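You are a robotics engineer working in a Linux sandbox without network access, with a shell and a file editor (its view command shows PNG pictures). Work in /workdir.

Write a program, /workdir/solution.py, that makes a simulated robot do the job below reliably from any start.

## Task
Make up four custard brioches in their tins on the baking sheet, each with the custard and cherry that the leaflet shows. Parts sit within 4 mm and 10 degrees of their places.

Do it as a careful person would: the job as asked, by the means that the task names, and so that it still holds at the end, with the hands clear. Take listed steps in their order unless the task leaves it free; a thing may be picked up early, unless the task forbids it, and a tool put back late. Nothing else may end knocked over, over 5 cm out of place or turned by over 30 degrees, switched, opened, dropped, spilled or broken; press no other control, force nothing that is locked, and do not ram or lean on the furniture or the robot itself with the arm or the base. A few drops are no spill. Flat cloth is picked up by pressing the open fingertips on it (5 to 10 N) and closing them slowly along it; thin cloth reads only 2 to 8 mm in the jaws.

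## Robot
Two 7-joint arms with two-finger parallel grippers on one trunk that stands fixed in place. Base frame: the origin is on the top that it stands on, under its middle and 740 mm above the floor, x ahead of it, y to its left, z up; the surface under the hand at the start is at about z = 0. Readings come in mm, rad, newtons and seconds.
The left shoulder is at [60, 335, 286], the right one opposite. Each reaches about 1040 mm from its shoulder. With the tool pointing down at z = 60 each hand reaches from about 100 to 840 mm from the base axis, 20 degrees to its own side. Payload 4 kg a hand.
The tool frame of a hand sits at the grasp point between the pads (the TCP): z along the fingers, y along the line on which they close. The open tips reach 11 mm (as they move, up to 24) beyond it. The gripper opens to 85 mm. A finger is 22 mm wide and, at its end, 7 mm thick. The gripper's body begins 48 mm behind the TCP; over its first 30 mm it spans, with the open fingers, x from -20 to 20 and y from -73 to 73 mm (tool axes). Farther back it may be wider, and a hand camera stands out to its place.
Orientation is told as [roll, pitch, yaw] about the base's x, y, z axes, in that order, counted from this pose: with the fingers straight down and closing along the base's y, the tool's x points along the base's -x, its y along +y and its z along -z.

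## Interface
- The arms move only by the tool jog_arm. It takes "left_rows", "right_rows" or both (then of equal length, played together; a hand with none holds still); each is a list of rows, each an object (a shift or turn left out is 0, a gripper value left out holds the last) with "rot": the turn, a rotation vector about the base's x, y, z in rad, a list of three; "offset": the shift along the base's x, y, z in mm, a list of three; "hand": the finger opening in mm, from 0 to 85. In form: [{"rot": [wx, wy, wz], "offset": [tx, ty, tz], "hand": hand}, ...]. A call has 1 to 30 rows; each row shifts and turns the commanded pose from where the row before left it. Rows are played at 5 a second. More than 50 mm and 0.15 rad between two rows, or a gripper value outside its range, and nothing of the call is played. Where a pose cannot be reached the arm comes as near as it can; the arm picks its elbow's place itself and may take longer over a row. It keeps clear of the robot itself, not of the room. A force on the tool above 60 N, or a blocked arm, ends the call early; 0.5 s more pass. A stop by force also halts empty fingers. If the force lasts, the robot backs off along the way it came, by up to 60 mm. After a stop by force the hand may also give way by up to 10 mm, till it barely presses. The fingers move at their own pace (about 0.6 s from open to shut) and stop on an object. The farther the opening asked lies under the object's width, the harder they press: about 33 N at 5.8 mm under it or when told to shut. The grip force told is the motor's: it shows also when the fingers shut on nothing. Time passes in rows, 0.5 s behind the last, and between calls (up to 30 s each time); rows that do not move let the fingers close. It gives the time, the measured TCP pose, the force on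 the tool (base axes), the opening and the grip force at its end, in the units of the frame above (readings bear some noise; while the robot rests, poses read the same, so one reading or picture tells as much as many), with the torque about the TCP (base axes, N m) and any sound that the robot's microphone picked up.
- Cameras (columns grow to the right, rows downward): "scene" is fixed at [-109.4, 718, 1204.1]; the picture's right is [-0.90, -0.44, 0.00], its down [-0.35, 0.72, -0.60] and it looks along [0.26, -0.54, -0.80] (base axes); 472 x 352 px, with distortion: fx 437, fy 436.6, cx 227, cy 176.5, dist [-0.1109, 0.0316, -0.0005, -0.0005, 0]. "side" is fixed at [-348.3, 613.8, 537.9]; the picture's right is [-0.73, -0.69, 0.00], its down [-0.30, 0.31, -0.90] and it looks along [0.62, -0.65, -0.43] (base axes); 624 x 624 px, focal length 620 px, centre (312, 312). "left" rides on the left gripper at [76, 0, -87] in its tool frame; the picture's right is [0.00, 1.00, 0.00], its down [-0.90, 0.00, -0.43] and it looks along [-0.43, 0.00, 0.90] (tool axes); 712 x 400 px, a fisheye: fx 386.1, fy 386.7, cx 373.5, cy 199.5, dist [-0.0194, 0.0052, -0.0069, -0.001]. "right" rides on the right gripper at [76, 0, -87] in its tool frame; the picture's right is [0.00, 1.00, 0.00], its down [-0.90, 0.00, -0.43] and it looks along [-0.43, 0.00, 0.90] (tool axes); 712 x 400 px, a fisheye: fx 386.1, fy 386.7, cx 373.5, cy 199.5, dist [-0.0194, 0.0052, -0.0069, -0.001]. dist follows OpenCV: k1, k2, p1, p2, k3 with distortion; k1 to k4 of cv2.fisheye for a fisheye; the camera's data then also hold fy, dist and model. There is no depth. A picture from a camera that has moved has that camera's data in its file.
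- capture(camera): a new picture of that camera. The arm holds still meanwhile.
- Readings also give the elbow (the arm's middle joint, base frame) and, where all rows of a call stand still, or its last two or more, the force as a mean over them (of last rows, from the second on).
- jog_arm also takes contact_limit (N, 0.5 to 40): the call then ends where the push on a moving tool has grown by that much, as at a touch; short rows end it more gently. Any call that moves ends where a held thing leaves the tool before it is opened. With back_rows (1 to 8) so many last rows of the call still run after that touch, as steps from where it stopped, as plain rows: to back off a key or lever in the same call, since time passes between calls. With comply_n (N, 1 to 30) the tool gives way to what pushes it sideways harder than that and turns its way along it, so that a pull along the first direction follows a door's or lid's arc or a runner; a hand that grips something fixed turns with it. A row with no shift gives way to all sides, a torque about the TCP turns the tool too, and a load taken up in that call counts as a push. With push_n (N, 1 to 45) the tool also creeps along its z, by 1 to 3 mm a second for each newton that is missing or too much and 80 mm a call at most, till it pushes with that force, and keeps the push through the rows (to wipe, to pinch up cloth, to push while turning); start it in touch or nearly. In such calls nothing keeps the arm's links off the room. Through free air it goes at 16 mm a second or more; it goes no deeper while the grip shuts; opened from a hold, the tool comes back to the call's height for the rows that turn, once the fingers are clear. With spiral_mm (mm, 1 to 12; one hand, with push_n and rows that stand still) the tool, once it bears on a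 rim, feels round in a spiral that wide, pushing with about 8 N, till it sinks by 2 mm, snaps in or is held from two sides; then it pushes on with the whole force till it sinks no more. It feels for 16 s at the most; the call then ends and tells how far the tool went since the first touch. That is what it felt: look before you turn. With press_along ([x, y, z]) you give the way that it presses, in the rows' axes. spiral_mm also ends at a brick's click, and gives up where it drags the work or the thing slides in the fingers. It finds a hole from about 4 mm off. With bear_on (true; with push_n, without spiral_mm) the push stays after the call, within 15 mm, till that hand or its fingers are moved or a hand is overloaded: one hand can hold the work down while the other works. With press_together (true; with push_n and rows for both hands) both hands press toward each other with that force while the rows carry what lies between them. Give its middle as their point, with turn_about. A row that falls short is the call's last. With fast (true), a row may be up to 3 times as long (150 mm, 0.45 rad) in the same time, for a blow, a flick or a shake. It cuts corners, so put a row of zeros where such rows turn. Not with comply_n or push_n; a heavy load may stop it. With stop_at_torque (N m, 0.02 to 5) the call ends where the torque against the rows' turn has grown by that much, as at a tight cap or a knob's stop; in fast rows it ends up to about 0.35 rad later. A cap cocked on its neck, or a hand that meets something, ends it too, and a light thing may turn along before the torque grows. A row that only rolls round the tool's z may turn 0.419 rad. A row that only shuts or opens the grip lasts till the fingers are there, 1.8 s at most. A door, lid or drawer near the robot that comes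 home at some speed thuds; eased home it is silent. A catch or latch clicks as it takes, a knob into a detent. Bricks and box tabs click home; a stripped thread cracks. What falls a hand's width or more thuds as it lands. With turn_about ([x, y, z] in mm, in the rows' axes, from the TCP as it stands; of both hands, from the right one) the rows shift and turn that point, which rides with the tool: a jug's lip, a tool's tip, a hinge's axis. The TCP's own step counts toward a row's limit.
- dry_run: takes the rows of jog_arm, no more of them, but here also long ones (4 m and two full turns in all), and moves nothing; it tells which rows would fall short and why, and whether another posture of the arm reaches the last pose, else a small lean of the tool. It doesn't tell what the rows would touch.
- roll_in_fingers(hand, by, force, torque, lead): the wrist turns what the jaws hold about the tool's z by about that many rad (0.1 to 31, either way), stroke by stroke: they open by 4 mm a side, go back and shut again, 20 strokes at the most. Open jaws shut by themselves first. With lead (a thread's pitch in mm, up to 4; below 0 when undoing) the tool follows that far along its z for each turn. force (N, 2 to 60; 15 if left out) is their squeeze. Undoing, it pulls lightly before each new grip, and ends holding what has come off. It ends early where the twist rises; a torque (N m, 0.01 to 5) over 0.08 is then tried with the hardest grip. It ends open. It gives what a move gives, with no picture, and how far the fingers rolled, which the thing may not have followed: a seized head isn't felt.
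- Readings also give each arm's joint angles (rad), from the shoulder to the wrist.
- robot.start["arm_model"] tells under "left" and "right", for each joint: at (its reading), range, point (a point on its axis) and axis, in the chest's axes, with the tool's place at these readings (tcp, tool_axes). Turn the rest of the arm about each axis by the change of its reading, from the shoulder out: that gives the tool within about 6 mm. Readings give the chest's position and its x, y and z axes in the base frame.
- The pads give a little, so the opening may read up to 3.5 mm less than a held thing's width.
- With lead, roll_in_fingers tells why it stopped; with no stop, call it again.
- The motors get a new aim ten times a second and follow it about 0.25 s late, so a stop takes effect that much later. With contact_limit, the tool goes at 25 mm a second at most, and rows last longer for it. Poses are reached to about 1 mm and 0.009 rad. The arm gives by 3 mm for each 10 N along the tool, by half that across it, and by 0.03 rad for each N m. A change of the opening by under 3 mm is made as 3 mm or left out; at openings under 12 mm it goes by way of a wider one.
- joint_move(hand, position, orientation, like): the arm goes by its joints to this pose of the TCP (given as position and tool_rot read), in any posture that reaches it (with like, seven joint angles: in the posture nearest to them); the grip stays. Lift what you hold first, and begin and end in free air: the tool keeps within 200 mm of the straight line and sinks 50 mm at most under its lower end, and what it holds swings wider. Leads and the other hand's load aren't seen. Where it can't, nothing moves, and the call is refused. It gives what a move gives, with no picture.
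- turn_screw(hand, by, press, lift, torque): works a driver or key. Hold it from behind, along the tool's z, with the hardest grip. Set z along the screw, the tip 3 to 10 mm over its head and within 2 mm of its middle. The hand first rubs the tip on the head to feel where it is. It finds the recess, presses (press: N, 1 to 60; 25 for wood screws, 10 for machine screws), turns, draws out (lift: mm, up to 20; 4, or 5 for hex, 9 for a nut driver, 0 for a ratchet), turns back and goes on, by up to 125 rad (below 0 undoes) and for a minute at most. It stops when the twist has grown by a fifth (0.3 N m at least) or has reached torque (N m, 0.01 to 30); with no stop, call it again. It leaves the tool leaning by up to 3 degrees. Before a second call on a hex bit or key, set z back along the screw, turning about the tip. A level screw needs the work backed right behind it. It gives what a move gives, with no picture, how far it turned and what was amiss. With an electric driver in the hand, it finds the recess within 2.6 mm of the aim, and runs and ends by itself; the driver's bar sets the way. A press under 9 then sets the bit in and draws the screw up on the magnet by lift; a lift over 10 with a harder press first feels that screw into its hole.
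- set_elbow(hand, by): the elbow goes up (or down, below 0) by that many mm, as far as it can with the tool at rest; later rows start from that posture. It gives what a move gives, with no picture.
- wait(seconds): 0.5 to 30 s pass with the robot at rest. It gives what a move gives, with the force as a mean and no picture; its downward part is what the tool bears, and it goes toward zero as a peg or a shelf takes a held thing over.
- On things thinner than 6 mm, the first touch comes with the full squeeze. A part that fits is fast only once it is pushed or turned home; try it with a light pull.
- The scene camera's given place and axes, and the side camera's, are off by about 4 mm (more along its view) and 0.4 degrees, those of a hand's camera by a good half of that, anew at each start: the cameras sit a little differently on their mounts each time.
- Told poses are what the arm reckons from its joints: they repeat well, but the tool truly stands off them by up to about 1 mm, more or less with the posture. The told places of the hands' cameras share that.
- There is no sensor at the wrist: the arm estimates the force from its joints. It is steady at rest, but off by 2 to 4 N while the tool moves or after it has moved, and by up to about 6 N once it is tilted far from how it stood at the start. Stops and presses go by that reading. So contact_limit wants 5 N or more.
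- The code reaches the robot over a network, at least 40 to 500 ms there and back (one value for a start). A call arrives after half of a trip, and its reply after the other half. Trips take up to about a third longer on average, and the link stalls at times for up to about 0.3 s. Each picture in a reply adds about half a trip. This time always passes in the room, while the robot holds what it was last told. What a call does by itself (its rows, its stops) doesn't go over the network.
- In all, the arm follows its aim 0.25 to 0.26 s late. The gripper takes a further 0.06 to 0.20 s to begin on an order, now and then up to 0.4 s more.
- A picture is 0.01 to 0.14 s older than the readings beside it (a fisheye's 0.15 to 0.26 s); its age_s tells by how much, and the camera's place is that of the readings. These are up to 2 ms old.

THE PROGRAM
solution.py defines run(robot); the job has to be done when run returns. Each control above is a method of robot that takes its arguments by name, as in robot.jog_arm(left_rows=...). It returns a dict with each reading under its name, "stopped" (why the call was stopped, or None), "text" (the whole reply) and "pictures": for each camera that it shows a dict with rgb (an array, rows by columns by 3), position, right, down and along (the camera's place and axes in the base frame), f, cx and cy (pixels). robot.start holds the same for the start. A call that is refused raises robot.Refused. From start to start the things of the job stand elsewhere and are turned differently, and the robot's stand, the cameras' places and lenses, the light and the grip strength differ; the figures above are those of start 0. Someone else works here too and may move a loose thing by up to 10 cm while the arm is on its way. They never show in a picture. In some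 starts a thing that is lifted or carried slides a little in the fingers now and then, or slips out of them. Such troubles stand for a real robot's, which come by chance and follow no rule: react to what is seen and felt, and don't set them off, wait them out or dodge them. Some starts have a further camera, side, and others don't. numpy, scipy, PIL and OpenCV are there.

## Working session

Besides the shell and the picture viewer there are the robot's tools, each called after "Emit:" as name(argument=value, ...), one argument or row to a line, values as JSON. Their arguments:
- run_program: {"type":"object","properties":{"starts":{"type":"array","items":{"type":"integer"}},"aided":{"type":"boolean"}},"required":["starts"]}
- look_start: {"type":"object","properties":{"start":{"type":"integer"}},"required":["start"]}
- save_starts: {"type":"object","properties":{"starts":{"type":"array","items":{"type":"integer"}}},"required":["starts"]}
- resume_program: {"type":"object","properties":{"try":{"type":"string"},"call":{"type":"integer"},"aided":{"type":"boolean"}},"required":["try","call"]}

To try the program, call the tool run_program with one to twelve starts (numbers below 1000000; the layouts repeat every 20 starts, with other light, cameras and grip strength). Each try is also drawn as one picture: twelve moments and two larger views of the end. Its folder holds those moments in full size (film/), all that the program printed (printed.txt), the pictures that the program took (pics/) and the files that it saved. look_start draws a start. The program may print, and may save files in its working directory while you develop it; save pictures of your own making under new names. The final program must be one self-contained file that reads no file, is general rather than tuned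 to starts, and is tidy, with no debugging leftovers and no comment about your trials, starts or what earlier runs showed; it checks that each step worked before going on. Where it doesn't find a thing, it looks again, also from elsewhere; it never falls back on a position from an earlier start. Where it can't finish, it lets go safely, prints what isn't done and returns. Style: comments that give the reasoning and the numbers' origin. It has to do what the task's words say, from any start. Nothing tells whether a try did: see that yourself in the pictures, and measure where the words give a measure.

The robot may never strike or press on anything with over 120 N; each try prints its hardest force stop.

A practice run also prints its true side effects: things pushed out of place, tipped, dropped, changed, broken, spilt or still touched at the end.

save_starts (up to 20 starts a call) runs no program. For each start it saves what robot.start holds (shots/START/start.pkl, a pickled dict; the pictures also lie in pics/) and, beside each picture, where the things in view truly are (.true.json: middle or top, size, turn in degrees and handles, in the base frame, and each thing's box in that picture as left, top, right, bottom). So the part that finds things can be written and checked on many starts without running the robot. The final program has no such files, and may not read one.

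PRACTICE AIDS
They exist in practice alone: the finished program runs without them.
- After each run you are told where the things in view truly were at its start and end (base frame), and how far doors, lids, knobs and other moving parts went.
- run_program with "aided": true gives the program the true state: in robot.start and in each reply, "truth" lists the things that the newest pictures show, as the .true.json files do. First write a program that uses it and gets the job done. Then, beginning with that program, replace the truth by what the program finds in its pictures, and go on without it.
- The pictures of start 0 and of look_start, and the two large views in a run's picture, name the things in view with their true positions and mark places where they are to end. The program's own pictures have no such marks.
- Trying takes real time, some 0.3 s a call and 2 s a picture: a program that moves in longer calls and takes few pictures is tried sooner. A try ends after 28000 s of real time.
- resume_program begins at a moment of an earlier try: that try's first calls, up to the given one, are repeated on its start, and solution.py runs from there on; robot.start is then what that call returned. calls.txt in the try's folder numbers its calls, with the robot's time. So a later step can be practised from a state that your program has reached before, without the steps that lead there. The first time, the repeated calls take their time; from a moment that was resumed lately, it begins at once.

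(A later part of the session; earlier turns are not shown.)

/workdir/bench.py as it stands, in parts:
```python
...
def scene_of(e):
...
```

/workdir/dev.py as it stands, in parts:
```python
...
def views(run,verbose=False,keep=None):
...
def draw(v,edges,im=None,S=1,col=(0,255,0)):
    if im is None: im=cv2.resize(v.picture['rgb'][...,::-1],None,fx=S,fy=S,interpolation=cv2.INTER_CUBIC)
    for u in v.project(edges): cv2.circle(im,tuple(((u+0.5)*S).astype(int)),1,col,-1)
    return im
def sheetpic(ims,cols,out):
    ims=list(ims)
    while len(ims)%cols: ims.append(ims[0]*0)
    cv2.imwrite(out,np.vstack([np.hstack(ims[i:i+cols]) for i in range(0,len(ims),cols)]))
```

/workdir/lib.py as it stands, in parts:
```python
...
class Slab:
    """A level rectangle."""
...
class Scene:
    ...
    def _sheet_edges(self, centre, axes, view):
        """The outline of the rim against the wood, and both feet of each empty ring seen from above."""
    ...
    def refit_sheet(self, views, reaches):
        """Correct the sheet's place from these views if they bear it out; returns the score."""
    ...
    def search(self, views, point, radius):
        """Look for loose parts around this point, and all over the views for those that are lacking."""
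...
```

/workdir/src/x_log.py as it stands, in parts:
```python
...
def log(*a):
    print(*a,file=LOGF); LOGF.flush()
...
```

```bash
cd /workdir && echo 407; grep -n -A52 "take chocolate" runs/019_start407/log.txt | cut -c1-220 | head -75; echo 412; sed -n '290,330p' runs/019_start412/log.txt | cut -c1-220
```

```text
407
179: #365 t491 take chocolate custard@[165.0, -432.5, 11.0] t0 az170 s0.75 chocolate custard@[394.4, -149.9, 58.0] t0 az0 s0.00 True
180-   refresh -> red cherry@[239.2, -445.8, 20.3] t0 az140 s0.86 [true err [-0.8, -0.8, -0.7] tilt 0]; chocolate custard@[164.9, -431.5, 11.0] t0 az-157 s0.70 [true err [-0.1, -0.5, -0.0] tilt 0] lacking {}
181-   dimple -> chocolate custard 1.20
182-  #371 t499 close_on chocolate custard@[164.9, -431.5, 11.0] t0 az-157 s0.70 right [175.06, -431.54, 35.94, 0.0, 0.45] o51 c4.8
183-    firmness -> w25.3 f0.00
184-    firmness -> w24.8 f0.90
185-    firmness -> w24.8 f0.83
186-   close_on -> w24.8 f1.1
187- #385 t519 leave 2 True
188-   measure_load -> load [-2.3, 0.0, 27.3] [0.44, -0.0, -0.9] seen [-2.9, -0.2, 28.2] s0.70 w24.8 f0.8 TRUE [-1.7, 0.2, 26.1] tilt 0 vs 0
189-   refit_sheet -> 0.90 [344.9, -200.7] 0.2
190-   check_top -> True dough ball n1 off [0.4, -0.0] s0.80 tilt 3.1 s0.84 [true err [0.0, -0.6, -0.5] tilt 0]
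191-  #390 t523 set_down right [404.44, -150.54, 86.09, 0.0, 0.45] o51 c1.0
192-   set_down -> miss [-0.64, 0.04, -0.69, -0.0, -0.0]
193-   check_top -> True chocolate custard n1 off [-0.9, -0.1] s0.51 tilt 0.6 s0.52 [true err [-0.2, -0.6, -0.0] tilt 0]
194-#398 t533 advance 3
195: #398 t533 take chocolate custard@[343.2, -651.4, 23.0] t0 az74 s0.73 chocolate custard@[295.1, -250.9, 58.0] t0 az0 s0.00 True
196-   refresh -> chocolate custard@[343.4, -650.5, 23.0] t0 az116 s0.56 [true err [0.4, 0.5, -0.0] tilt 0] lacking {}
197-   dimple -> chocolate custard 1.47
198-  #404 t548 close_on chocolate custard@[343.4, -650.5, 23.0] t0 az116 s0.56 right [346.07, -652.03, 47.02, -0.52, 0.15] o51 c0.8
199-    firmness -> w25.3 f0.90
200-   close_on -> w25.3 f1.0
201- #412 t559 leave 3 True
202-   measure_load -> load [0.0, 0.0, 23.8] [0.15, 0.0, -0.99] seen [-0.3, 0.1, 23.9] s0.71 w25.3 f1.2 TRUE [-0.4, -0.2, 24.0] tilt 0 vs 0
203-   refit_sheet -> 0.73 [346.9, -200.3] -0.2
204-   check_top -> True dough ball n1 off [-1.7, -0.6] s0.77 tilt 2.7 s0.79 [true err [0.1, -0.7, -0.5] tilt 0]
205-  #417 t563 set_down right [299.57, -250.36, 85.0, 0.0, 0.15] o51 c0.5
206-   set_down -> miss [0.03, 0.06, -0.4, -0.0, -0.01]
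207-   check_top -> True chocolate custard n1 off [-0.9, -0.2] s0.53 tilt 1.2 s0.53 [true err [-0.1, -0.3, 0.0] tilt 0]
208-#425 t573 advance 0
209- #425 t573 take red cherry@[298.8, -380.7, 20.3] t0 az15 s0.87 red cherry@[297.1, -150.1, 72.0] t0 az0 s0.00 True
210-   refresh -> red cherry@[299.8, -380.3, 20.3] t0 az-23 s0.97 [true err [-0.2, -0.3, -0.7] tilt 0]; green cherry@[239.9, -380.4, 20.3] t0 az162 s0.95 [true err [-0.1, -0.4, -0.7] tilt 0]; green cherry@[300.1, -445.4,
211-  #431 t580 close_on red cherry@[299.8, -380.3, 20.3] t0 az-23 s0.97 right [302.9, -380.35, 40.68, 0.0, 0.15] o44 c0.9
212-    firmness -> w18.9 f0.88
213-   close_on -> w18.9 f1.1
214- #439 t591 leave 0 True
215-   firmness -> w18.9 f0.95
216-   measure_load -> load [-0.1, 0.0, 20.4] [0.15, -0.0, -0.99] seen [-0.5, -0.2, 19.8] s0.84 w18.9 f1.3 TRUE [-0.9, 0.5, 20.0] tilt 0 vs 0
217-   refit_sheet -> 0.85 [348.0, -200.6] 0.0
218-   check_top -> True vanilla custard n1 off [-2.3, 0.4] s0.85 tilt 0.5 s0.85 [true err [-0.3, -0.2, -0.0] tilt 0]
219-  #448 t599 set_down right [299.64, -150.4, 95.17, 0.0, 0.15] o44 c0.3
220-   set_down -> miss [0.26, -0.0, -0.17, 0.0, 0.01]
221-   check_top -> True red cherry n1 off [-1.5, 0.3] s0.90 tilt 1.7 s0.90 [true err [0.5, -0.3, -1.0] tilt 7]
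222-#452 t604 advance 1
223- #452 t604 take red cherry@[239.2, -445.8, 20.3] t0 az140 s0.86 red cherry@[398.0, -250.6, 72.0] t0 az0 s0.00 True
224-   refresh -> red cherry@[240.1, -444.9, 20.3] t0 az-1 s0.96 [true err [0.1, 0.1, -0.7] tilt 0]; green cherry@[240.0, -380.0, 20.3] t0 az39 s0.97 [true err [-0.0, -0.0, -0.7] tilt 0]; green cherry@[300.1, -445.4, 20.
225-  #458 t612 close_on red cherry@[240.1, -444.9, 20.3] t0 az-1 s0.96 right [245.41, -447.97, 39.99, -0.52, 0.3] o44 c1.3
226-    firmness -> w18.4 f0.23
227-    firmness -> w17.9 f1.02
228-   close_on -> w17.9 f1.5
229- #471 t630 leave 1 True
230-   measure_load -> load [-0.2, 0.0, 20.0] [0.29, 0.0, -0.96] seen [-0.1, 0.1, 19.9] s0.91 w17.9 f1.1 TRUE [-0.0, -0.4, 19.4] tilt 0 vs 0
231-   refresh ->  lacking {}
232-  #476 t633 set_down right [284.54, -533.69, 40.01, -0.52, 0.3] o44 c0.6
233-   set_down -> miss [-0.24, 0.19, 0.29, -0.01, -0.0]
234-#482 t643 advance 1
235- #482 t643 take red cherry@[279.6, -530.9, 20.3] t0 az0 s0.96 red cherry@[398.0, -250.6, 72.0] t0 az0 s0.00 True
236-   refresh -> red cherry@[279.1, -530.2, 20.3] t0 az60 s0.97 [true err [0.1, -0.2, -0.7] tilt 0] lacking {}
237-  #487 t649 close_on red cherry@[279.1, -530.2, 20.3] t0 az60 s0.97 right [281.72, -531.78, 40.68, -0.52, 0.15] o44 c0.6
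238-    firmness -> w18.4 f0.85
239-   close_on -> w18.4 f0.6
240- #495 t660 leave 1 True
241-   firmness -> w18.4 f0.65
242-   measure_load -> load [0.1, 0.0, 20.8] [0.15, 0.0, -0.99] seen [-0.1, 0.4, 20.9] s0.95 w18.4 f1.0 TRUE [0.0, 0.6, 21.0] tilt 1 vs 0
243-   refit_sheet -> 0.94 [344.7, -200.1] 0.2
244-   check_top -> True vanilla custard n1 off [-0.3, -0.2] s0.83 tilt 1.5 s0.84 [true err [-0.4, -0.1, -0.0] tilt 0]
245-  #504 t668 set_down right [397.65, -251.49, 95.07, -0.52, 0.15] o44 c0.3
246-    firmness -> w18.4 f0.62
247-   set_down -> miss [-0.35, 0.09, -0.27, 0.0, 0.0]
412
   refresh ->  lacking {}
  #585 t684 set_down left [282.91, -310.55, 38.69, -1.05, -0.15] o44 c0.2
    firmness -> w18.3 f0.47
    firmness -> w18.3 f0.28
   set_down -> miss [-0.31, -1.05, 0.21, -0.0, -0.01]
#599 t702 advance 3
 #599 t702 take green cherry@[283.3, -311.2, 20.3] t0 az0 s0.94 green cherry@[281.8, -119.5, 72.0] t0 az0 s0.00 True
   refresh -> green cherry@[284.1, -314.8, 20.3] t0 az127 s0.96 [true err [-96.9, -296.8, -51.7] tilt 0] lacking {}
  #604 t706 close_on green cherry@[284.1, -314.8, 20.3] t0 az127 s0.96 left [282.56, -312.14, 40.68, -1.05, -0.15] o44 c0.8
    firmness -> w18.1 f0.18
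    firmness -> w18.3 f0.38
    firmness -> w18.3 f0.25
   close_on -> w18.3 f0.4
 #620 t725 leave 3 True
   firmness -> w18.3 f0.23
   firmness -> w18.3 f0.20
   measure_load -> load [1.6, 0.0, 17.3] [-0.15, -0.0, -0.99] seen [1.6, -0.4, 17.3] s0.94 w18.3 f0.6 TRUE [80.1, 136.8, 30.2] tilt 0 vs 0
   measure_load -> load [1.9, 0.0, 16.9] [-0.15, -0.0, -0.99] seen [2.6, -0.4, 15.9] s0.96 w18.3 f0.6 TRUE [80.1, 136.8, 30.2] tilt 0 vs 0
   refit_sheet -> 0.91 [332.5, -70.0] -0.3
   check_top -> True chocolate custard n1 off [-0.1, -1.1] s0.65 tilt 5.9 s0.64 [true err [1.2, -1.8, -0.0] tilt 0]
   firmness -> w18.3 f0.15
   measure_load -> load [2.1, 0.0, 16.5] [-0.15, -0.0, -0.99] seen [2.7, -0.1, 15.6] s0.97 w18.3 f0.2 TRUE [244.1, 231.5, -20.0] tilt 0 vs 0
   measure_load -> load [2.2, 0.0, 16.4] [-0.15, -0.0, -0.99] seen [2.8, -0.1, 15.5] s0.97 w18.3 f0.2 TRUE [244.1, 231.5, -20.0] tilt 0 vs 0
   refresh ->  lacking {}
  #641 t741 set_down left [283.15, -310.97, 38.87, -1.05, -0.15] o44 c0.3
    firmness -> w18.3 f0.23
    firmness -> w18.3 f0.05
    measure_load -> load [2.1, 0.0, 15.4] [-0.15, -0.0, -0.99] seen [2.0, -0.6, 14.4] s0.95 w18.3 f0.0 TRUE [197.5, 231.0, -65.1] tilt 0 vs 0
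   set_down -> miss [0.15, -0.23, -0.17, 0.0, 0.0]
#653 t757 advance 3
 #653 t757 take green cherry@[283.3, -311.2, 20.3] t0 az0 s0.96 green cherry@[282.3, -119.7, 72.0] t0 az0 s0.00 True
   refresh -> green cherry@[284.8, -314.7, 20.3] t0 az125 s0.95 [true err [-96.2, -296.7, -51.7] tilt 0] lacking {}
  #658 t760 close_on green cherry@[284.8, -314.7, 20.3] t0 az125 s0.95 left [283.28, -312.02, 40.68, -1.05, -0.15] o44 c0.8
    firmness -> w18.3 f0.23
    firmness -> w18.3 f0.03
    firmness -> w18.1 f1.65
   close_on -> w18.1 f1.8
 #676 t782 leave 3 True
   measure_load -> load [1.7, 0.0, 18.0] [-0.15, -0.01, -0.99] seen [1.7, -0.3, 18.0] s0.92 w18.1 f1.8 TRUE [80.7, 136.8, 28.7] tilt 0 vs 0
   refit_sheet -> 0.94 [332.1, -69.3] -0.2
   check_top -> True chocolate custard n1 off [0.0, -1.3] s0.66 tilt 4.7 s0.60 [true err [1.0, -1.5, -0.0] tilt 0]
```

```bash
cd /workdir && sed -n '248,290p' runs/019_start407/log.txt | cut -c1-220; cat worst.py | head -30
```

```text
   check_top -> True red cherry n1 off [0.2, -0.2] s0.94 tilt 0.7 s0.95 [true err [0.1, -0.1, -0.0] tilt 0]
#513 t679 advance 2
 #513 t679 take green cherry@[240.0, -380.0, 20.3] t0 az39 s0.97 green cherry@[394.5, -149.9, 72.0] t0 az0 s0.00 True
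   refresh -> green cherry@[240.1, -380.1, 20.3] t0 az5 s0.97 [true err [0.1, -0.1, -0.7] tilt 0] lacking {}
  #519 t689 close_on green cherry@[240.1, -380.1, 20.3] t0 az5 s0.97 right [245.34, -383.16, 39.99, -0.52, 0.3] o44 c1.8
    firmness -> w18.4 f0.35
   close_on -> w18.4 f0.6
 #527 t701 leave 2 True
   measure_load -> load [-0.1, 0.0, 20.6] [0.3, -0.01, -0.95] seen [-0.2, 0.1, 20.8] s0.96 w18.4 f0.9 TRUE [0.8, 0.2, 20.1] tilt 0 vs 0
   refit_sheet -> 0.94 [344.9, -200.3] 0.1
   check_top -> True chocolate custard n1 off [-0.6, -0.6] s0.68 tilt 1.6 s0.69 [true err [0.2, -0.7, -0.0] tilt 0]
  #533 t705 set_down right [399.97, -153.18, 95.66, -0.52, 0.3] o44 c0.7
    firmness -> w18.4 f0.33
    firmness -> w18.4 f0.42
   set_down -> miss [0.03, -0.32, -0.26, -0.0, 0.01]
   check_top -> True green cherry n1 off [-0.6, -1.0] s0.95 tilt 1.6 s0.95 [true err [0.1, -0.2, -1.0] tilt 8]
#545 t719 advance 3
 #545 t719 take green cherry@[300.1, -445.4, 20.3] t0 az92 s0.97 green cherry@[295.1, -250.4, 72.0] t0 az0 s0.00 True
   refresh -> green cherry@[300.2, -444.8, 20.3] t0 az42 s0.97 [true err [-93.8, -293.8, -52.7] tilt 8] lacking {}
  #551 t728 close_on green cherry@[300.2, -444.8, 20.3] t0 az42 s0.97 right [302.89, -446.3, 40.68, -0.52, 0.15] o44 c0.8
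    firmness -> w18.4 f0.25
    firmness -> w17.9 f1.55
   close_on -> w17.9 f1.1
 #564 t745 leave 3 True
   measure_load -> load [0.3, 0.0, 20.6] [0.15, -0.0, -0.99] seen [0.8, -0.0, 20.4] s0.90 w17.9 f1.1 TRUE [-60.9, 99.9, 30.8] tilt 8 vs 0
   refit_sheet -> 0.73 [346.9, -200.3] -0.2
   check_top -> True chocolate custard n1 off [-0.7, -0.3] s0.65 tilt 1.7 s0.66 [true err [0.1, -0.4, -0.0] tilt 0]
  #570 t749 set_down right [300.08, -250.09, 94.87, 0.0, 0.15] o44 c0.4
   set_down -> miss [-0.08, 0.29, 0.53, 0.0, -0.01]
   check_top -> True green cherry n1 off [-0.7, -0.2] s0.94 tilt 2.0 s0.94 [true err [-98.0, -99.2, -1.0] tilt 8]
#577 t758 check_sheet
  refit_sheet -> 0.67 [347.0, -200.6] 0.1
  check_top -> True red cherry n3 off [-1.2, 0.0] s0.92 tilt 3.9 s0.92 [true err [-0.3, -0.6, -1.0] tilt 7]
  check_top -> True red cherry n3 off [-2.5, -0.0] s0.95 tilt 1.3 s0.95 [true err [-0.5, -0.6, -0.0] tilt 0]
  check_top -> False green cherry n3 off [-3.1, -1.1] s0.95 tilt 2.1 s0.95 [true err [-0.1, -0.7, -1.0] tilt 8]
  check_top -> False green cherry n3 off [-3.2, -1.2] s0.88 tilt 1.6 s0.89 [true err [-0.3, -0.8, -1.0] tilt 8]
  check_top -> False chocolate custard n3 off [-1.3, 0.7] s0.00 tilt 4.1 s0.00 [true err [1.6, 0.1, 0.0] tilt 0]
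  check_top -> True dough ball n3 off [-2.6, -0.3] s0.72 tilt 1.2 s0.72 [true err [-0.7, -0.8, -0.5] tilt 0]
  check_top -> True green cherry n3 off [-1.1, 0.2] s0.94 tilt 2.1 s0.95 [true err [-98.1, -99.5, -1.0] tilt 8]
  refresh ->  lacking {'chocolate': 1, 'green': 1}
#596 t772 advance 2
 #596 t772 park
 #598 t779 survey
from bench import *
R=pickle.load(open('/tmp/bench.pkl','rb'));ims=[];Ls={}
for c in sys.argv[2:]:
    for r in sorted((r for r in R if r[0]==c),key=lambda r:r[1])[:6]:
        run=glob.glob('runs/%s*%s'%(sys.argv[1],r[3]))[0]
        e=[e for e in Ls.setdefault(run,views(run)) if e['n']==r[4]][0];v=e['v'];sc=scene_of(e)
        p=min(sc.loose,key=lambda p:np.linalg.norm(p.centre-r[5]));f=sc.fit(p,[v],upright(p.centre[2]),(5,4,3,2,1.5,1.5),[p])
        ed=sc.visible(f.edges(v),v,[p]);o,s,g=v.find_edges(ed,1.5)
        rad=int(1.6*p.kind.radius*386/np.linalg.norm(p.centre-v.eye));S=110/rad;u0=v.project(p.centre)-rad
        im=cv2.warpAffine(v.picture['rgb'][...,::-1].copy(),np.array([[S,0,-S*u0[0]],[0,S,-S*u0[1]]]),(220,220),flags=cv2.INTER_CUBIC)
        for u,ss,oo,gg in zip(v.project(ed.points),s,o,g):
            w=ss*np.exp(-.5*(oo/(.35+.8*gg))**2); cv2.circle(im,tuple(((u-u0)*S).astype(int)),1,(0,int(255*w),int(255*(1-w))),-1)
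        cv2.putText(im,'%s %s %d %.2f f%.2f'%(c[:3],r[3],r[4],r[1],np.mean(f.fill(ed,v))),(3,14),0,.45,(255,255,0),1);ims.append(im)
sheetpic(ims,6,'m0.png')
```

```bash
cd /workdir && cat > t20.py <<'E'
from bench import *
run='runs/019_start407'
L=views(run,keep=lambda e:565<e['n']<586)
print([(e['n'],e['tag']) for e in L])
ims=[]
for e in L:
    if e['tag'] not in('leave','check_sheet'): continue
    v=e['v'];sc=scene_of(e);sc.stacks=[[p] for p in sc.loose[:4]]
    ed=sc._sheet_edges(sc.sheet.centre,sc.sheet.axes,v)
    true=sc.sheet
    out=[]
    for dx in(-2,0,2):
        sc.sheet=Slab(true.centre+[dx,0,0],true.heading,true.half); s=sc.refit_sheet([v],(4,3,2,1.5)); out.append((round(s,2),(sc.sheet.centre-true.centre)[:2].round(1)))
    print(e['n'],len(ed.points),out)
    ims.append(draw(v,ed.points))
sheetpic(ims[:4],2,'m0.png')
E
python3 t20.py
```

```text
[(569, 'leave'), (577, 'leave'), (581, 'check_sheet'), (584, 'check_sheet')]
569 59 [(np.float64(0.7), array([-0.2, -0.4])), (np.float64(0.74), array([ 1.8, -0.3])), (np.float64(0.73), array([ 1.9, -0.3]))]
577 51 [(np.float64(0.83), array([-0.1, -0.3])), (np.float64(0.82), array([-0.1, -0.3])), (np.float64(0.87), array([ 1.9, -0.3]))]
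581 87 [(np.float64(0.87), array([-0.2, -0.4])), (np.float64(0.87), array([-0.2, -0.4])), (np.float64(0.76), array([ 2.2, -0.3]))]
584 82 [(np.float64(0.88), array([-0.5, -0.6])), (np.float64(0.88), array([-0.5, -0.6])), (np.float64(0.68), array([ 1.9, -0.7]))]
```

View /workdir/m0.png

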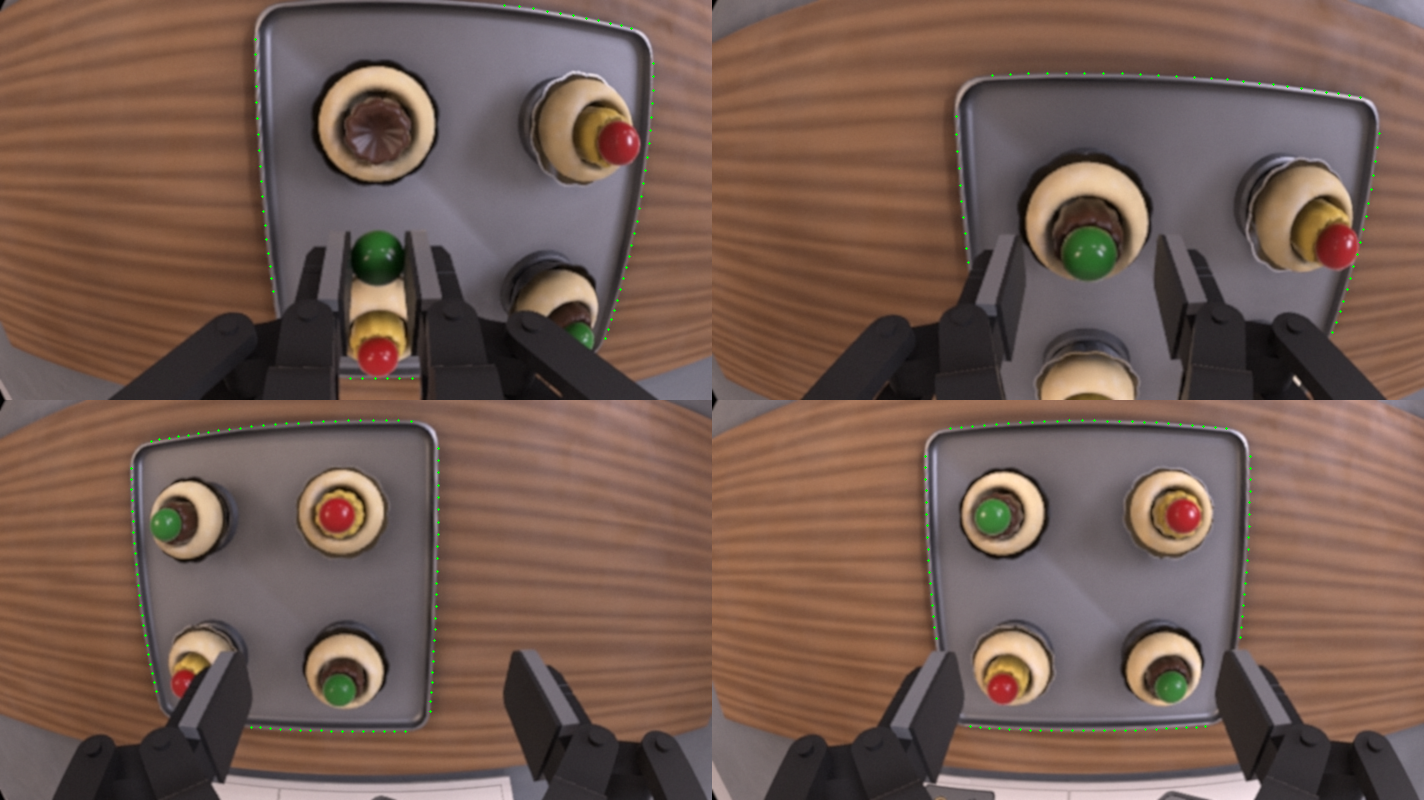

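```bash
cd /workdir && cat > slides.py <<'E'
import re,sys,glob,numpy as np
for f in sorted(glob.glob(f'runs/{sys.argv[1]}*/log.txt')):
    cur=None
    for l in open(f):
        if 'close_on' in l and '#' in l: cur=l.split('close_on')[1].split('@')[0]+' t'+re.search(r' t(\d+) az',l).group(1)+' p'+l.split(',')[-1].split(']')[0]
        m=re.search(r'load (\[.*?\]) (\[.*?\]) seen (\[.*?\]) s([\d.]+).*TRUE (\[.*?\]) tilt (\d+) vs (\d+)',l)
        if m:
            lo,ax,se,tr=[np.array(eval(m.group(k))) for k in(1,2,3,5)]
            if np.linalg.norm(tr)<45 and (np.linalg.norm(tr-lo)>2.6 or (abs(int(m.group(6))-int(m.group(7)))>5 and 'cherry' not in cur) or (' t0 ' in cur and (tr[2]>27.5 or abs(tr[0])>3.5))): print(f[14:17],cur,'load',lo,'seen',se,'s',m.group(4),'true',tr,'tilt',m.group(6),'vs',m.group(7))
E
python3 slides.py 019; for s in 406 411 417; do grep -B6 "slipped" runs/019_start$s/log.txt | cut -c1-200; done
```

```text
406  chocolate custard t89 p 0.75 load [ 2.8  0.  23.9] seen [ 1.8  0.7 24. ] s 0.49 true [ 3.  -0.4 23.4] tilt 160 vs 19
408  dough ball t63 p 0.6 load [ 3.5  0.  19.1] seen [ 1.5  1.9 21.9] s 0.34 true [ 2.7  0.4 23.2] tilt 18 vs 5
408  green cherry t0 p -0.15 load [ 2.2  0.  17.8] seen [ 2.7 -0.2 16.9] s 0.95 true [ 1.1  0.1 20.2] tilt 0 vs 0
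408  green cherry t0 p -0.15 load [ 2.4  0.  18.1] seen [ 2.8 -0.2 17.3] s 0.94 true [ 1.1 -0.3 20.8] tilt 0 vs 0
408  green cherry t0 p -0.15 load [ 2.6  0.  17.5] seen [ 3.  -0.2 16.4] s 0.96 true [ 0.6 -0.2 20.7] tilt 0 vs 0
408  green cherry t0 p -0.15 load [ 2.7  0.  17.3] seen [ 3.1 -0.1 16.2] s 0.96 true [ 0.6 -0.2 20.7] tilt 0 vs 0
408  green cherry t0 p -0.15 load [ 2.7  0.  17.3] seen [ 3.1 -0.5 16.6] s 0.97 true [ 0.9 -0.1 20.6] tilt 0 vs 0
411  dough ball t62 p 0.6 load [-10.7   0.   23.7] seen [-10.7   0.   23.7] s 0.63 true [-12.    0.3  26.6] tilt 67 vs 68
411  green cherry t0 p -0.15 load [ 1.1  0.  18.6] seen [ 1.6  0.2 17.9] s 0.95 true [-0.9  0.6 21. ] tilt 0 vs 0
413  dough ball t65 p 0.6 load [ 5.2  0.  18. ] seen [ 5.6  0.  17.5] s 0.45 true [ 4.9 -0.6 21.6] tilt 6 vs 5
413  chocolate custard t89 p -0.45 load [-3.3  0.  18.8] seen [-3.8  0.5 18.4] s 0.76 true [-2.2 -0.7 18.6] tilt 159 vs 20
413  chocolate custard t0 p 0.15 load [-0.   0.  23.3] seen [ 0.3 -0.5 24. ] s 0.57 true [ 1.4 -0.3 24.1] tilt 180 vs 0
414  dough ball t0 p 0.0 load [-1.4  0.  25.9] seen [-1.5 -0.1 26. ] s 0.54 true [-0.5  0.4 23. ] tilt 0 vs 0
414  chocolate custard t88 p 0.6 load [ 3.3  0.  24.4] seen [ 3.4 -0.2 25.3] s 0.95 true [ 3.6 -0.3 23.3] tilt 159 vs 20
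415  dough ball t0 p 0.0 load [-0.4  0.  25.3] seen [-0.6  0.1 25.7] s 0.57 true [ 0.8  0.2 22.9] tilt 0 vs 0
416  silver tin t0 p -0.15 load [ 2.   0.  19.8] seen [ 1.4  0.4 20.2] s 0.76 true [ 3.9  0.4 19.9] tilt 0 vs 0
416  silver tin t0 p -0.15 load [ 1.9  0.  22.8] seen [ 2.3  0.6 23. ] s 0.73 true [ 3.8  0.2 22.6] tilt 0 vs 0
416  silver tin t0 p -0.3 load [ 3.3  0.  22.8] seen [ 4.   0.8 23.3] s 0.68 true [ 6.8  0.6 21. ] tilt 1 vs 0
417  dough ball t0 p 0.0 load [-0.9  0.  25.8] seen [-0.9  0.3 25.8] s 0.62 true [ 1.4  0.8 22.5] tilt 0 vs 0
   close_on -> w46.8 f1.0
 #246 t357 leave 2 True
   #249 jog_arm STOP stopped in row 10 (right hand): the held thing left the tool; the commanded pose is now the measured one []
   firmness -> w46.4 f0.08
   firmness -> w46.4 f0.10
   measure_load -> load [0.3, 0.0, 23.3] [0.0, -0.0, -1.0] seen [-0.5, 0.4, 22.8] s0.00 w46.4 f0.1 TRUE [-12.2, -73.5, 71.7] tilt 64 vs 0
  !! SETBACK the part has slipped out of the fingers
  #118 t192 close_on silver tin@[364.8, 324.5, 18.7] t25 az92 s0.76 left [364.42, 332.03, 37.33, 1.62, 0.3] o82 c1.1
    firmness -> w57.7 f19.08
   #126 jog_arm STOP stopped in row 6 (left hand): the held thing left the tool; the commanded pose is now the measured one []
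    firmness -> w52.8 f0.08
    firmness -> w52.8 f0.05
    measure_load -> load [2.2, 0.0, 20.1] [-0.14, 0.0, -0.99] seen [4.5, -2.7, 21.5] s0.21 w52.8 f0.1 TRUE [-23.2, 15.2, 74.3] tilt 64 vs 25
   !! SETBACK the part has slipped out of the fingers
   refresh -> dough ball@[225.9, -505.3, 32.0] t0 az-4 s0.77 [true err [-0.1, -0.3, -0.0] tilt 0]; chocolate custard@[216.4, -425.9, 23.0] t0 az-146 s0.43 [true err [-0.6, -0.9, -0.0] tilt 0] lacking 
  #297 t399 close_on dough ball@[225.9, -505.3, 32.0] t0 az-4 s0.77 right [227.72, -507.07, 56.11, -0.79, 0.15] o74 c1.7
    firmness -> w46.8 f0.57
    firmness -> w47.2 f0.95
    firmness -> w46.8 f0.05
    measure_load -> load [-1.4, 0.0, 24.2] [0.15, -0.0, -0.99] seen [-2.0, -0.5, 23.4] s0.08 w46.8 f0.2 TRUE [-11.9, 0.5, 73.3] tilt 0 vs 0
   !! SETBACK the part has slipped out of the fingers
```

```bash
cd /workdir && grep -n -B14 -A22 "SETBACK" runs/019_start415/log.txt | cut -c1-210 | head -60; echo; grep -n -B16 "looks different" runs/019_start409/log.txt | cut -c1-200 | head -24; echo; grep -n -B5 -A3 -E "SETBACK the (seat|green)" runs/019_start413/log.txt | cut -c1-200
```

```text
196-   refresh -> vanilla custard@[464.4, 143.9, 23.0] t0 az10 s0.85 [true err [1.4, -0.1, 0.0] tilt 0] lacking {}
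197-   dimple -> vanilla custard 1.28
198-  #467 t540 close_on vanilla custard@[464.4, 143.9, 23.0] t0 az10 s0.85 right [464.4, 143.85, 47.25, 0.0, 0.0] o51 c0.3
199-    firmness -> w25.2 f0.85
200-   close_on -> w25.2 f0.8
201- #473 t548 leave 0 True
202-   firmness -> w25.2 f0.75
203-   measure_load -> load [0.3, 0.0, 24.3] [-0.0, -0.0, -1.0] seen [1.0, 0.2, 24.7] s0.84 w25.2 f0.9 TRUE [2.2, -0.1, 24.7] tilt 0 vs 0
204-   refit_sheet -> 0.77 [341.1, 3.6] -0.3
205-   check_top -> True dough ball n1 off [-2.8, 0.1] s0.77 tilt 1.1 s0.78 [true err [0.5, -0.1, -0.5] tilt 0]
206-  #482 t554 set_down right [289.85, 53.88, 83.8, 0.0, -0.0] o51 c0.1
207-    firmness -> w25.2 f0.93
208-   set_down -> miss [-1.05, -0.28, -0.2, 0.01, -0.01]
209-   check_top -> False vanilla custard n1 off [-3.3, 0.3] s0.84 tilt 3.6 s0.86 [true err [0.0, 0.1, 0.0] tilt 0]
210:  !! SETBACK the vanilla custard doesn't sit right
211-#491 t564 recover 1
212- #491 t564 check_sheet
213-   refit_sheet -> 0.84 [340.4, 2.8] -0.6
214-   check_top -> True vanilla custard n3 off [-2.5, 0.4] s0.79 tilt 1.1 s0.81 [true err [0.5, -0.3, -0.0] tilt 0]
215-   check_top -> True dough ball n3 off [-0.6, -0.1] s0.83 tilt 0.7 s0.84 [true err [0.3, -0.7, -0.5] tilt 0]
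216-   check_top -> True dough ball n3 off [-0.8, -0.9] s0.83 tilt 0.7 s0.84 [true err [0.2, -0.6, -0.5] tilt 0]
217-   check_top -> True dough ball n3 off [-0.7, -0.3] s0.86 tilt 0.6 s0.87 [true err [1.3, 0.1, -0.5] tilt 0]
218-   refresh -> chocolate custard@[362.5, -156.1, 23.0] t0 az69 s0.63 [true err [1.5, -1.1, 0.0] tilt 0]; red cherry@[292.9, -177.3, 20.3] t0 az18 s0.87 [true err [0.9, -1.3, -0.7] tilt 0] lacking {}
219-#501 t570 advance 1
220- #501 t570 take vanilla custard@[295.5, -368.2, 23.0] t0 az171 s0.86 vanilla custard@[389.9, -47.7, 58.0] t0 az0 s0.00 True
221-   refresh -> vanilla custard@[228.6, -387.3, 23.0] t0 az12 s0.85 [true err [0.6, -0.3, -0.0] tilt 0] lacking {}
222-   dimple -> vanilla custard 1.01
223-  #504 t576 examine vanilla custard@[297.8, -369.6, 23.0] t179 az29 s0.00
224-    refresh -> vanilla custard@[228.8, -387.8, 23.0] t0 az-37 s0.84 [true err [0.8, -0.8, 0.0] tilt 0] lacking {}
225-    dimple -> vanilla custard 1.03
226-    dimple -> vanilla custard 1.07
227-    dimple -> vanilla custard 1.08
228-   examine -> vanilla custard@[297.8, -369.6, 23.0] t0 az-150 s0.00 [true err [69.8, 17.4, 0.0] tilt 0]
229:  !! SETBACK the vanilla custard isn't where it was
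230-#514 t582 recover 1
231-  refresh -> chocolate custard@[405.0, -387.3, 23.0] t0 az-72 s0.61 [true err [-1.0, -0.3, -0.0] tilt 0]; green cherry@[291.6, -241.4, 20.3] t0 az-58 s0.96 [true err [59.6, -66.4, -0.7] tilt 0]; vanilla cus
232-#524 t589 advance 1
233- #524 t589 take vanilla custard@[228.3, -388.2, 23.0] t0 az77 s0.82 vanilla custard@[389.9, -47.7, 58.0] t0 az0 s0.00 True
234-  #524 t589 park
235-   refresh -> vanilla custard@[229.7, -388.3, 23.0] t0 az-39 s0.87 [true err [1.7, -1.3, 0.0] tilt 0] lacking {}
236-   dimple -> vanilla custard 1.13
237-  #532 t604 close_on vanilla custard@[229.7, -388.3, 23.0] t0 az-39 s0.87 left [228.22, -385.63, 47.02, -1.05, -0.15] o51 c1.6
238-    firmness -> w25.2 f0.72
239-   close_on -> w25.2 f1.2
240- #540 t614 leave 1 True
241-   measure_load -> load [1.2, 0.0, 24.3] [-0.15, 0.0, -0.99] seen [2.2, -0.6, 23.8] s0.87 w25.2 f0.9 TRUE [2.4, 0.3, 23.8] tilt 0 vs 0
242-   refit_sheet -> 0.94 [339.1, 3.2] -0.8
243-   check_top -> True dough ball n1 off [0.1, 0.2] s0.78 tilt 0.7 s0.78 [true err [-0.4, -0.3, -0.5] tilt 0]
244-  #545 t617 set_down left [387.14, -45.28, 85.16, -1.05, -0.15] o51 c0.4
245-    firmness -> w25.2 f0.45
246-   set_down -> miss [0.16, -0.22, -0.26, -0.01, 0.0]
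247-   check_top -> True vanilla custard n1 off [-0.6, 0.8] s0.76 tilt 1.5 s0.79 [true err [-0.2, -0.7, 0.0] tilt 0]
248-#552 t625 advance 2
249- #552 t625 take chocolate custard@[362.5, -156.1, 23.0] t0 az69 s0.63 chocolate custard@[389.8, 52.5, 58.0] t0 az0 s0.00 True
250-   refresh -> chocolate custard@[361.8, -155.7, 23.0] t0 az-144 s0.68 [true err [0.8, -0.7, -0.0] tilt 0]; red cherry@[292.1, -177.2, 20.3] t0 az137 s0.95 [true err [0.1, -1.2, -0.7] tilt 0] lacking {}
251-   dimple -> chocolate custard 1.47

217-  #470 t636 set_down right [394.85, -0.35, 83.6, -0.52, 0.0] o51 c0.2
218-    firmness -> w25.1 f0.70
219-   set_down -> miss [-0.05, -0.25, -0.1, -0.0, -0.0]
220-   check_top -> True chocolate custard n1 off [0.1, -0.4] s0.58 tilt 3.4 s0.57 [true err [0.2, -0.7, -0.0] tilt 0]
221-#480 t649 advance 3
222- #480 t649 take chocolate custard@[409.1, -523.3, 11.0] t0 az-50 s0.90 chocolate custard@[295.4, -100.6, 58.0] t0 az0 s0.00 True
223-   refresh -> chocolate custard@[409.0, -522.2, 11.0] t0 az-179 s0.82 [true err [-1.0, 0.8, -0.0] tilt 0] lacking {}
224-   dimple -> chocolate custard 1.18
225-   refresh -> chocolate custard@[409.4, -522.9, 11.0] t0 az162 s0.77 [true err [-0.6, 0.1, -0.0] tilt 0] lacking {}
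226-   dimple -> chocolate custard 1.14
227-   refresh -> chocolate custard@[408.9, -522.7, 11.0] t0 az-177 s0.81 [true err [-1.1, 0.3, -0.0] tilt 0] lacking {}
228-   dimple -> chocolate custard 1.17
229-   refresh -> chocolate custard@[409.5, -522.8, 11.0] t0 az-177 s0.81 [true err [-0.5, 0.2, -0.0] tilt 0] lacking {}
230-   dimple -> chocolate custard 1.17
231-   refresh -> chocolate custard@[408.9, -522.1, 11.0] t0 az178 s0.78 [true err [-1.1, 0.9, -0.0] tilt 0] lacking {}
232-   dimple -> chocolate custard 1.14
233:  !! SETBACK the chocolate custard looks different each time
234-#496 t670 recover 3
235-  refresh -> chocolate custard@[408.8, -521.9, 11.0] t0 az-176 s0.78 [true err [-1.2, 1.1, 0.0] tilt 0] lacking {}
236-#506 t678 advance 3
237- #506 t678 take chocolate custard@[408.8, -521.9, 11.0] t0 az-176 s0.78 chocolate custard@[295.4, -100.6, 58.0] t0 az0 s0.00 True
238-   refresh -> chocolate custard@[409.2, -522.9, 11.0] t0 az179 s0.81 [true err [-0.8, 0.1, 0.0] tilt 0] lacking {}
239-   dimple -> chocolate custard 1.20
240-   refresh -> chocolate custard@[408.9, -522.3, 11.0] t0 az-176 s0.81 [true err [-1.1, 0.7, -0.0] tilt 0] lacking {}

130-   close_on -> w45.5 f0.9
131- #297 t358 leave 1 True
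132-   measure_load -> load [0.6, 0.0, 23.0] [-0.0, -0.01, -1.0] seen [-0.2, -0.1, 23.8] s0.66 w45.5 f0.9 TRUE [1.1, -0.4, 22.8] tilt 1 vs 0
133-   refit_sheet -> 0.91 [343.8, -100.1] -0.1
134-   check_top -> False silver tin n1 off [3.7, 0.1] s0.67 tilt 0.4 s0.69 [true err [1.4, -0.1, -0.0] tilt 0]
135:  !! SETBACK the seat for the dough ball isn't as it was
136-#301 t360 recover 1
137- #301 t360 leave 1 False
138-   measure_load -> load [0.4, 0.0, 23.3] [-0.0, -0.01, -1.0] seen [-0.1, -0.2, 24.3] s0.65 w45.5 f0.6 TRUE [1.0, -0.4, 23.3] tilt 0 vs 0
--
454-   refit_sheet -> 0.95 [344.3, -101.6] 0.0
455-   check_top -> True chocolate custard n1 off [1.1, -0.1] s0.69 tilt 6.9 s0.72 [true err [0.4, -2.8, 0.0] tilt 180]
456-  #1044 t1140 set_down left [293.31, -149.73, 95.18, -1.05, -0.15] o44 c0.5
457-   set_down -> miss [-0.01, -0.37, -0.48, -0.01, -0.0]
458-   check_top -> False green cherry n1 off [2.1, -4.8] s0.62 tilt 1.3 s0.62 [true err [-98.6, -106.5, 0.0] tilt 0]
459:  !! SETBACK the green cherry doesn't sit right
460-#1050 t1146 recover 0
461- #1050 t1146 check_sheet
462-   refit_sheet -> 0.85 [344.2, -101.6] 0.1
```

```bash
cd /workdir && ls && wc -l src/*.py && cat build.sh
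```

```text
__pycache__
bench.py
build.sh
cache_006_start21.pkl
cache_006_start26.pkl
cache_006_start28.pkl
cache_006_start31.pkl
cache_006_start33.pkl
cache_006_start36.pkl
cache_007_start100.pkl
cache_007_start101.pkl
cache_007_start102.pkl
cache_007_start103.pkl
cache_007_start104.pkl
cache_007_start105.pkl
cache_007_start107.pkl
cache_007_start109.pkl
cache_007_start114.pkl
cache_007_start115.pkl
cache_007_start117.pkl
cache_007_start118.pkl
dev.py
ds.py
ed.py
grips.py
held.py
lib.py
log.txt
m0.png
m1.png
mos.py
moves.py
o0
o1
old
pics
runs
shots
slides.py
solution.py
src
start0
t1.py
t10.py
t11.py
t12.py
t13.py
t14.py
t15.py
t16.py
t17.py
t18.py
t19.py
t2.py
t20.py
t3.py
t4.py
t5.py
t6.py
t7.py
t8.py
t9.py
t_col.py
t_cus.py
t_fing.py
tab.py
tab.txt
tt.py
worst.py
    57 src/a_head.py
   360 src/b_view.py
   158 src/c_parts.py
   455 src/d_scene.py
   204 src/e_arm.py
   200 src/f_plan.py
   360 src/g_job.py
    66 src/x_base.py
    34 src/x_data.py
    39 src/x_grip.py
    39 src/x_grip10.py
    26 src/x_grip2.py
    40 src/x_grip3.py
    43 src/x_grip4.py
    35 src/x_grip5.py
    43 src/x_grip6.py
    36 src/x_grip7.py
    46 src/x_grip8.py
    48 src/x_grip9.py
    30 src/x_log.py
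    18 src/x_survey.py
    63 src/x_trace.py
  2400 total
#!/bin/bash
# build.sh dev|final
cd /workdir
if [ "$1" = final ]; then cat src/[a-w]_*.py > solution.py; else cat src/[a-w]_*.py src/x_log.py src/x_trace.py $2 > solution.py; fi
python3 -m py_compile solution.py && wc -l solution.py
```

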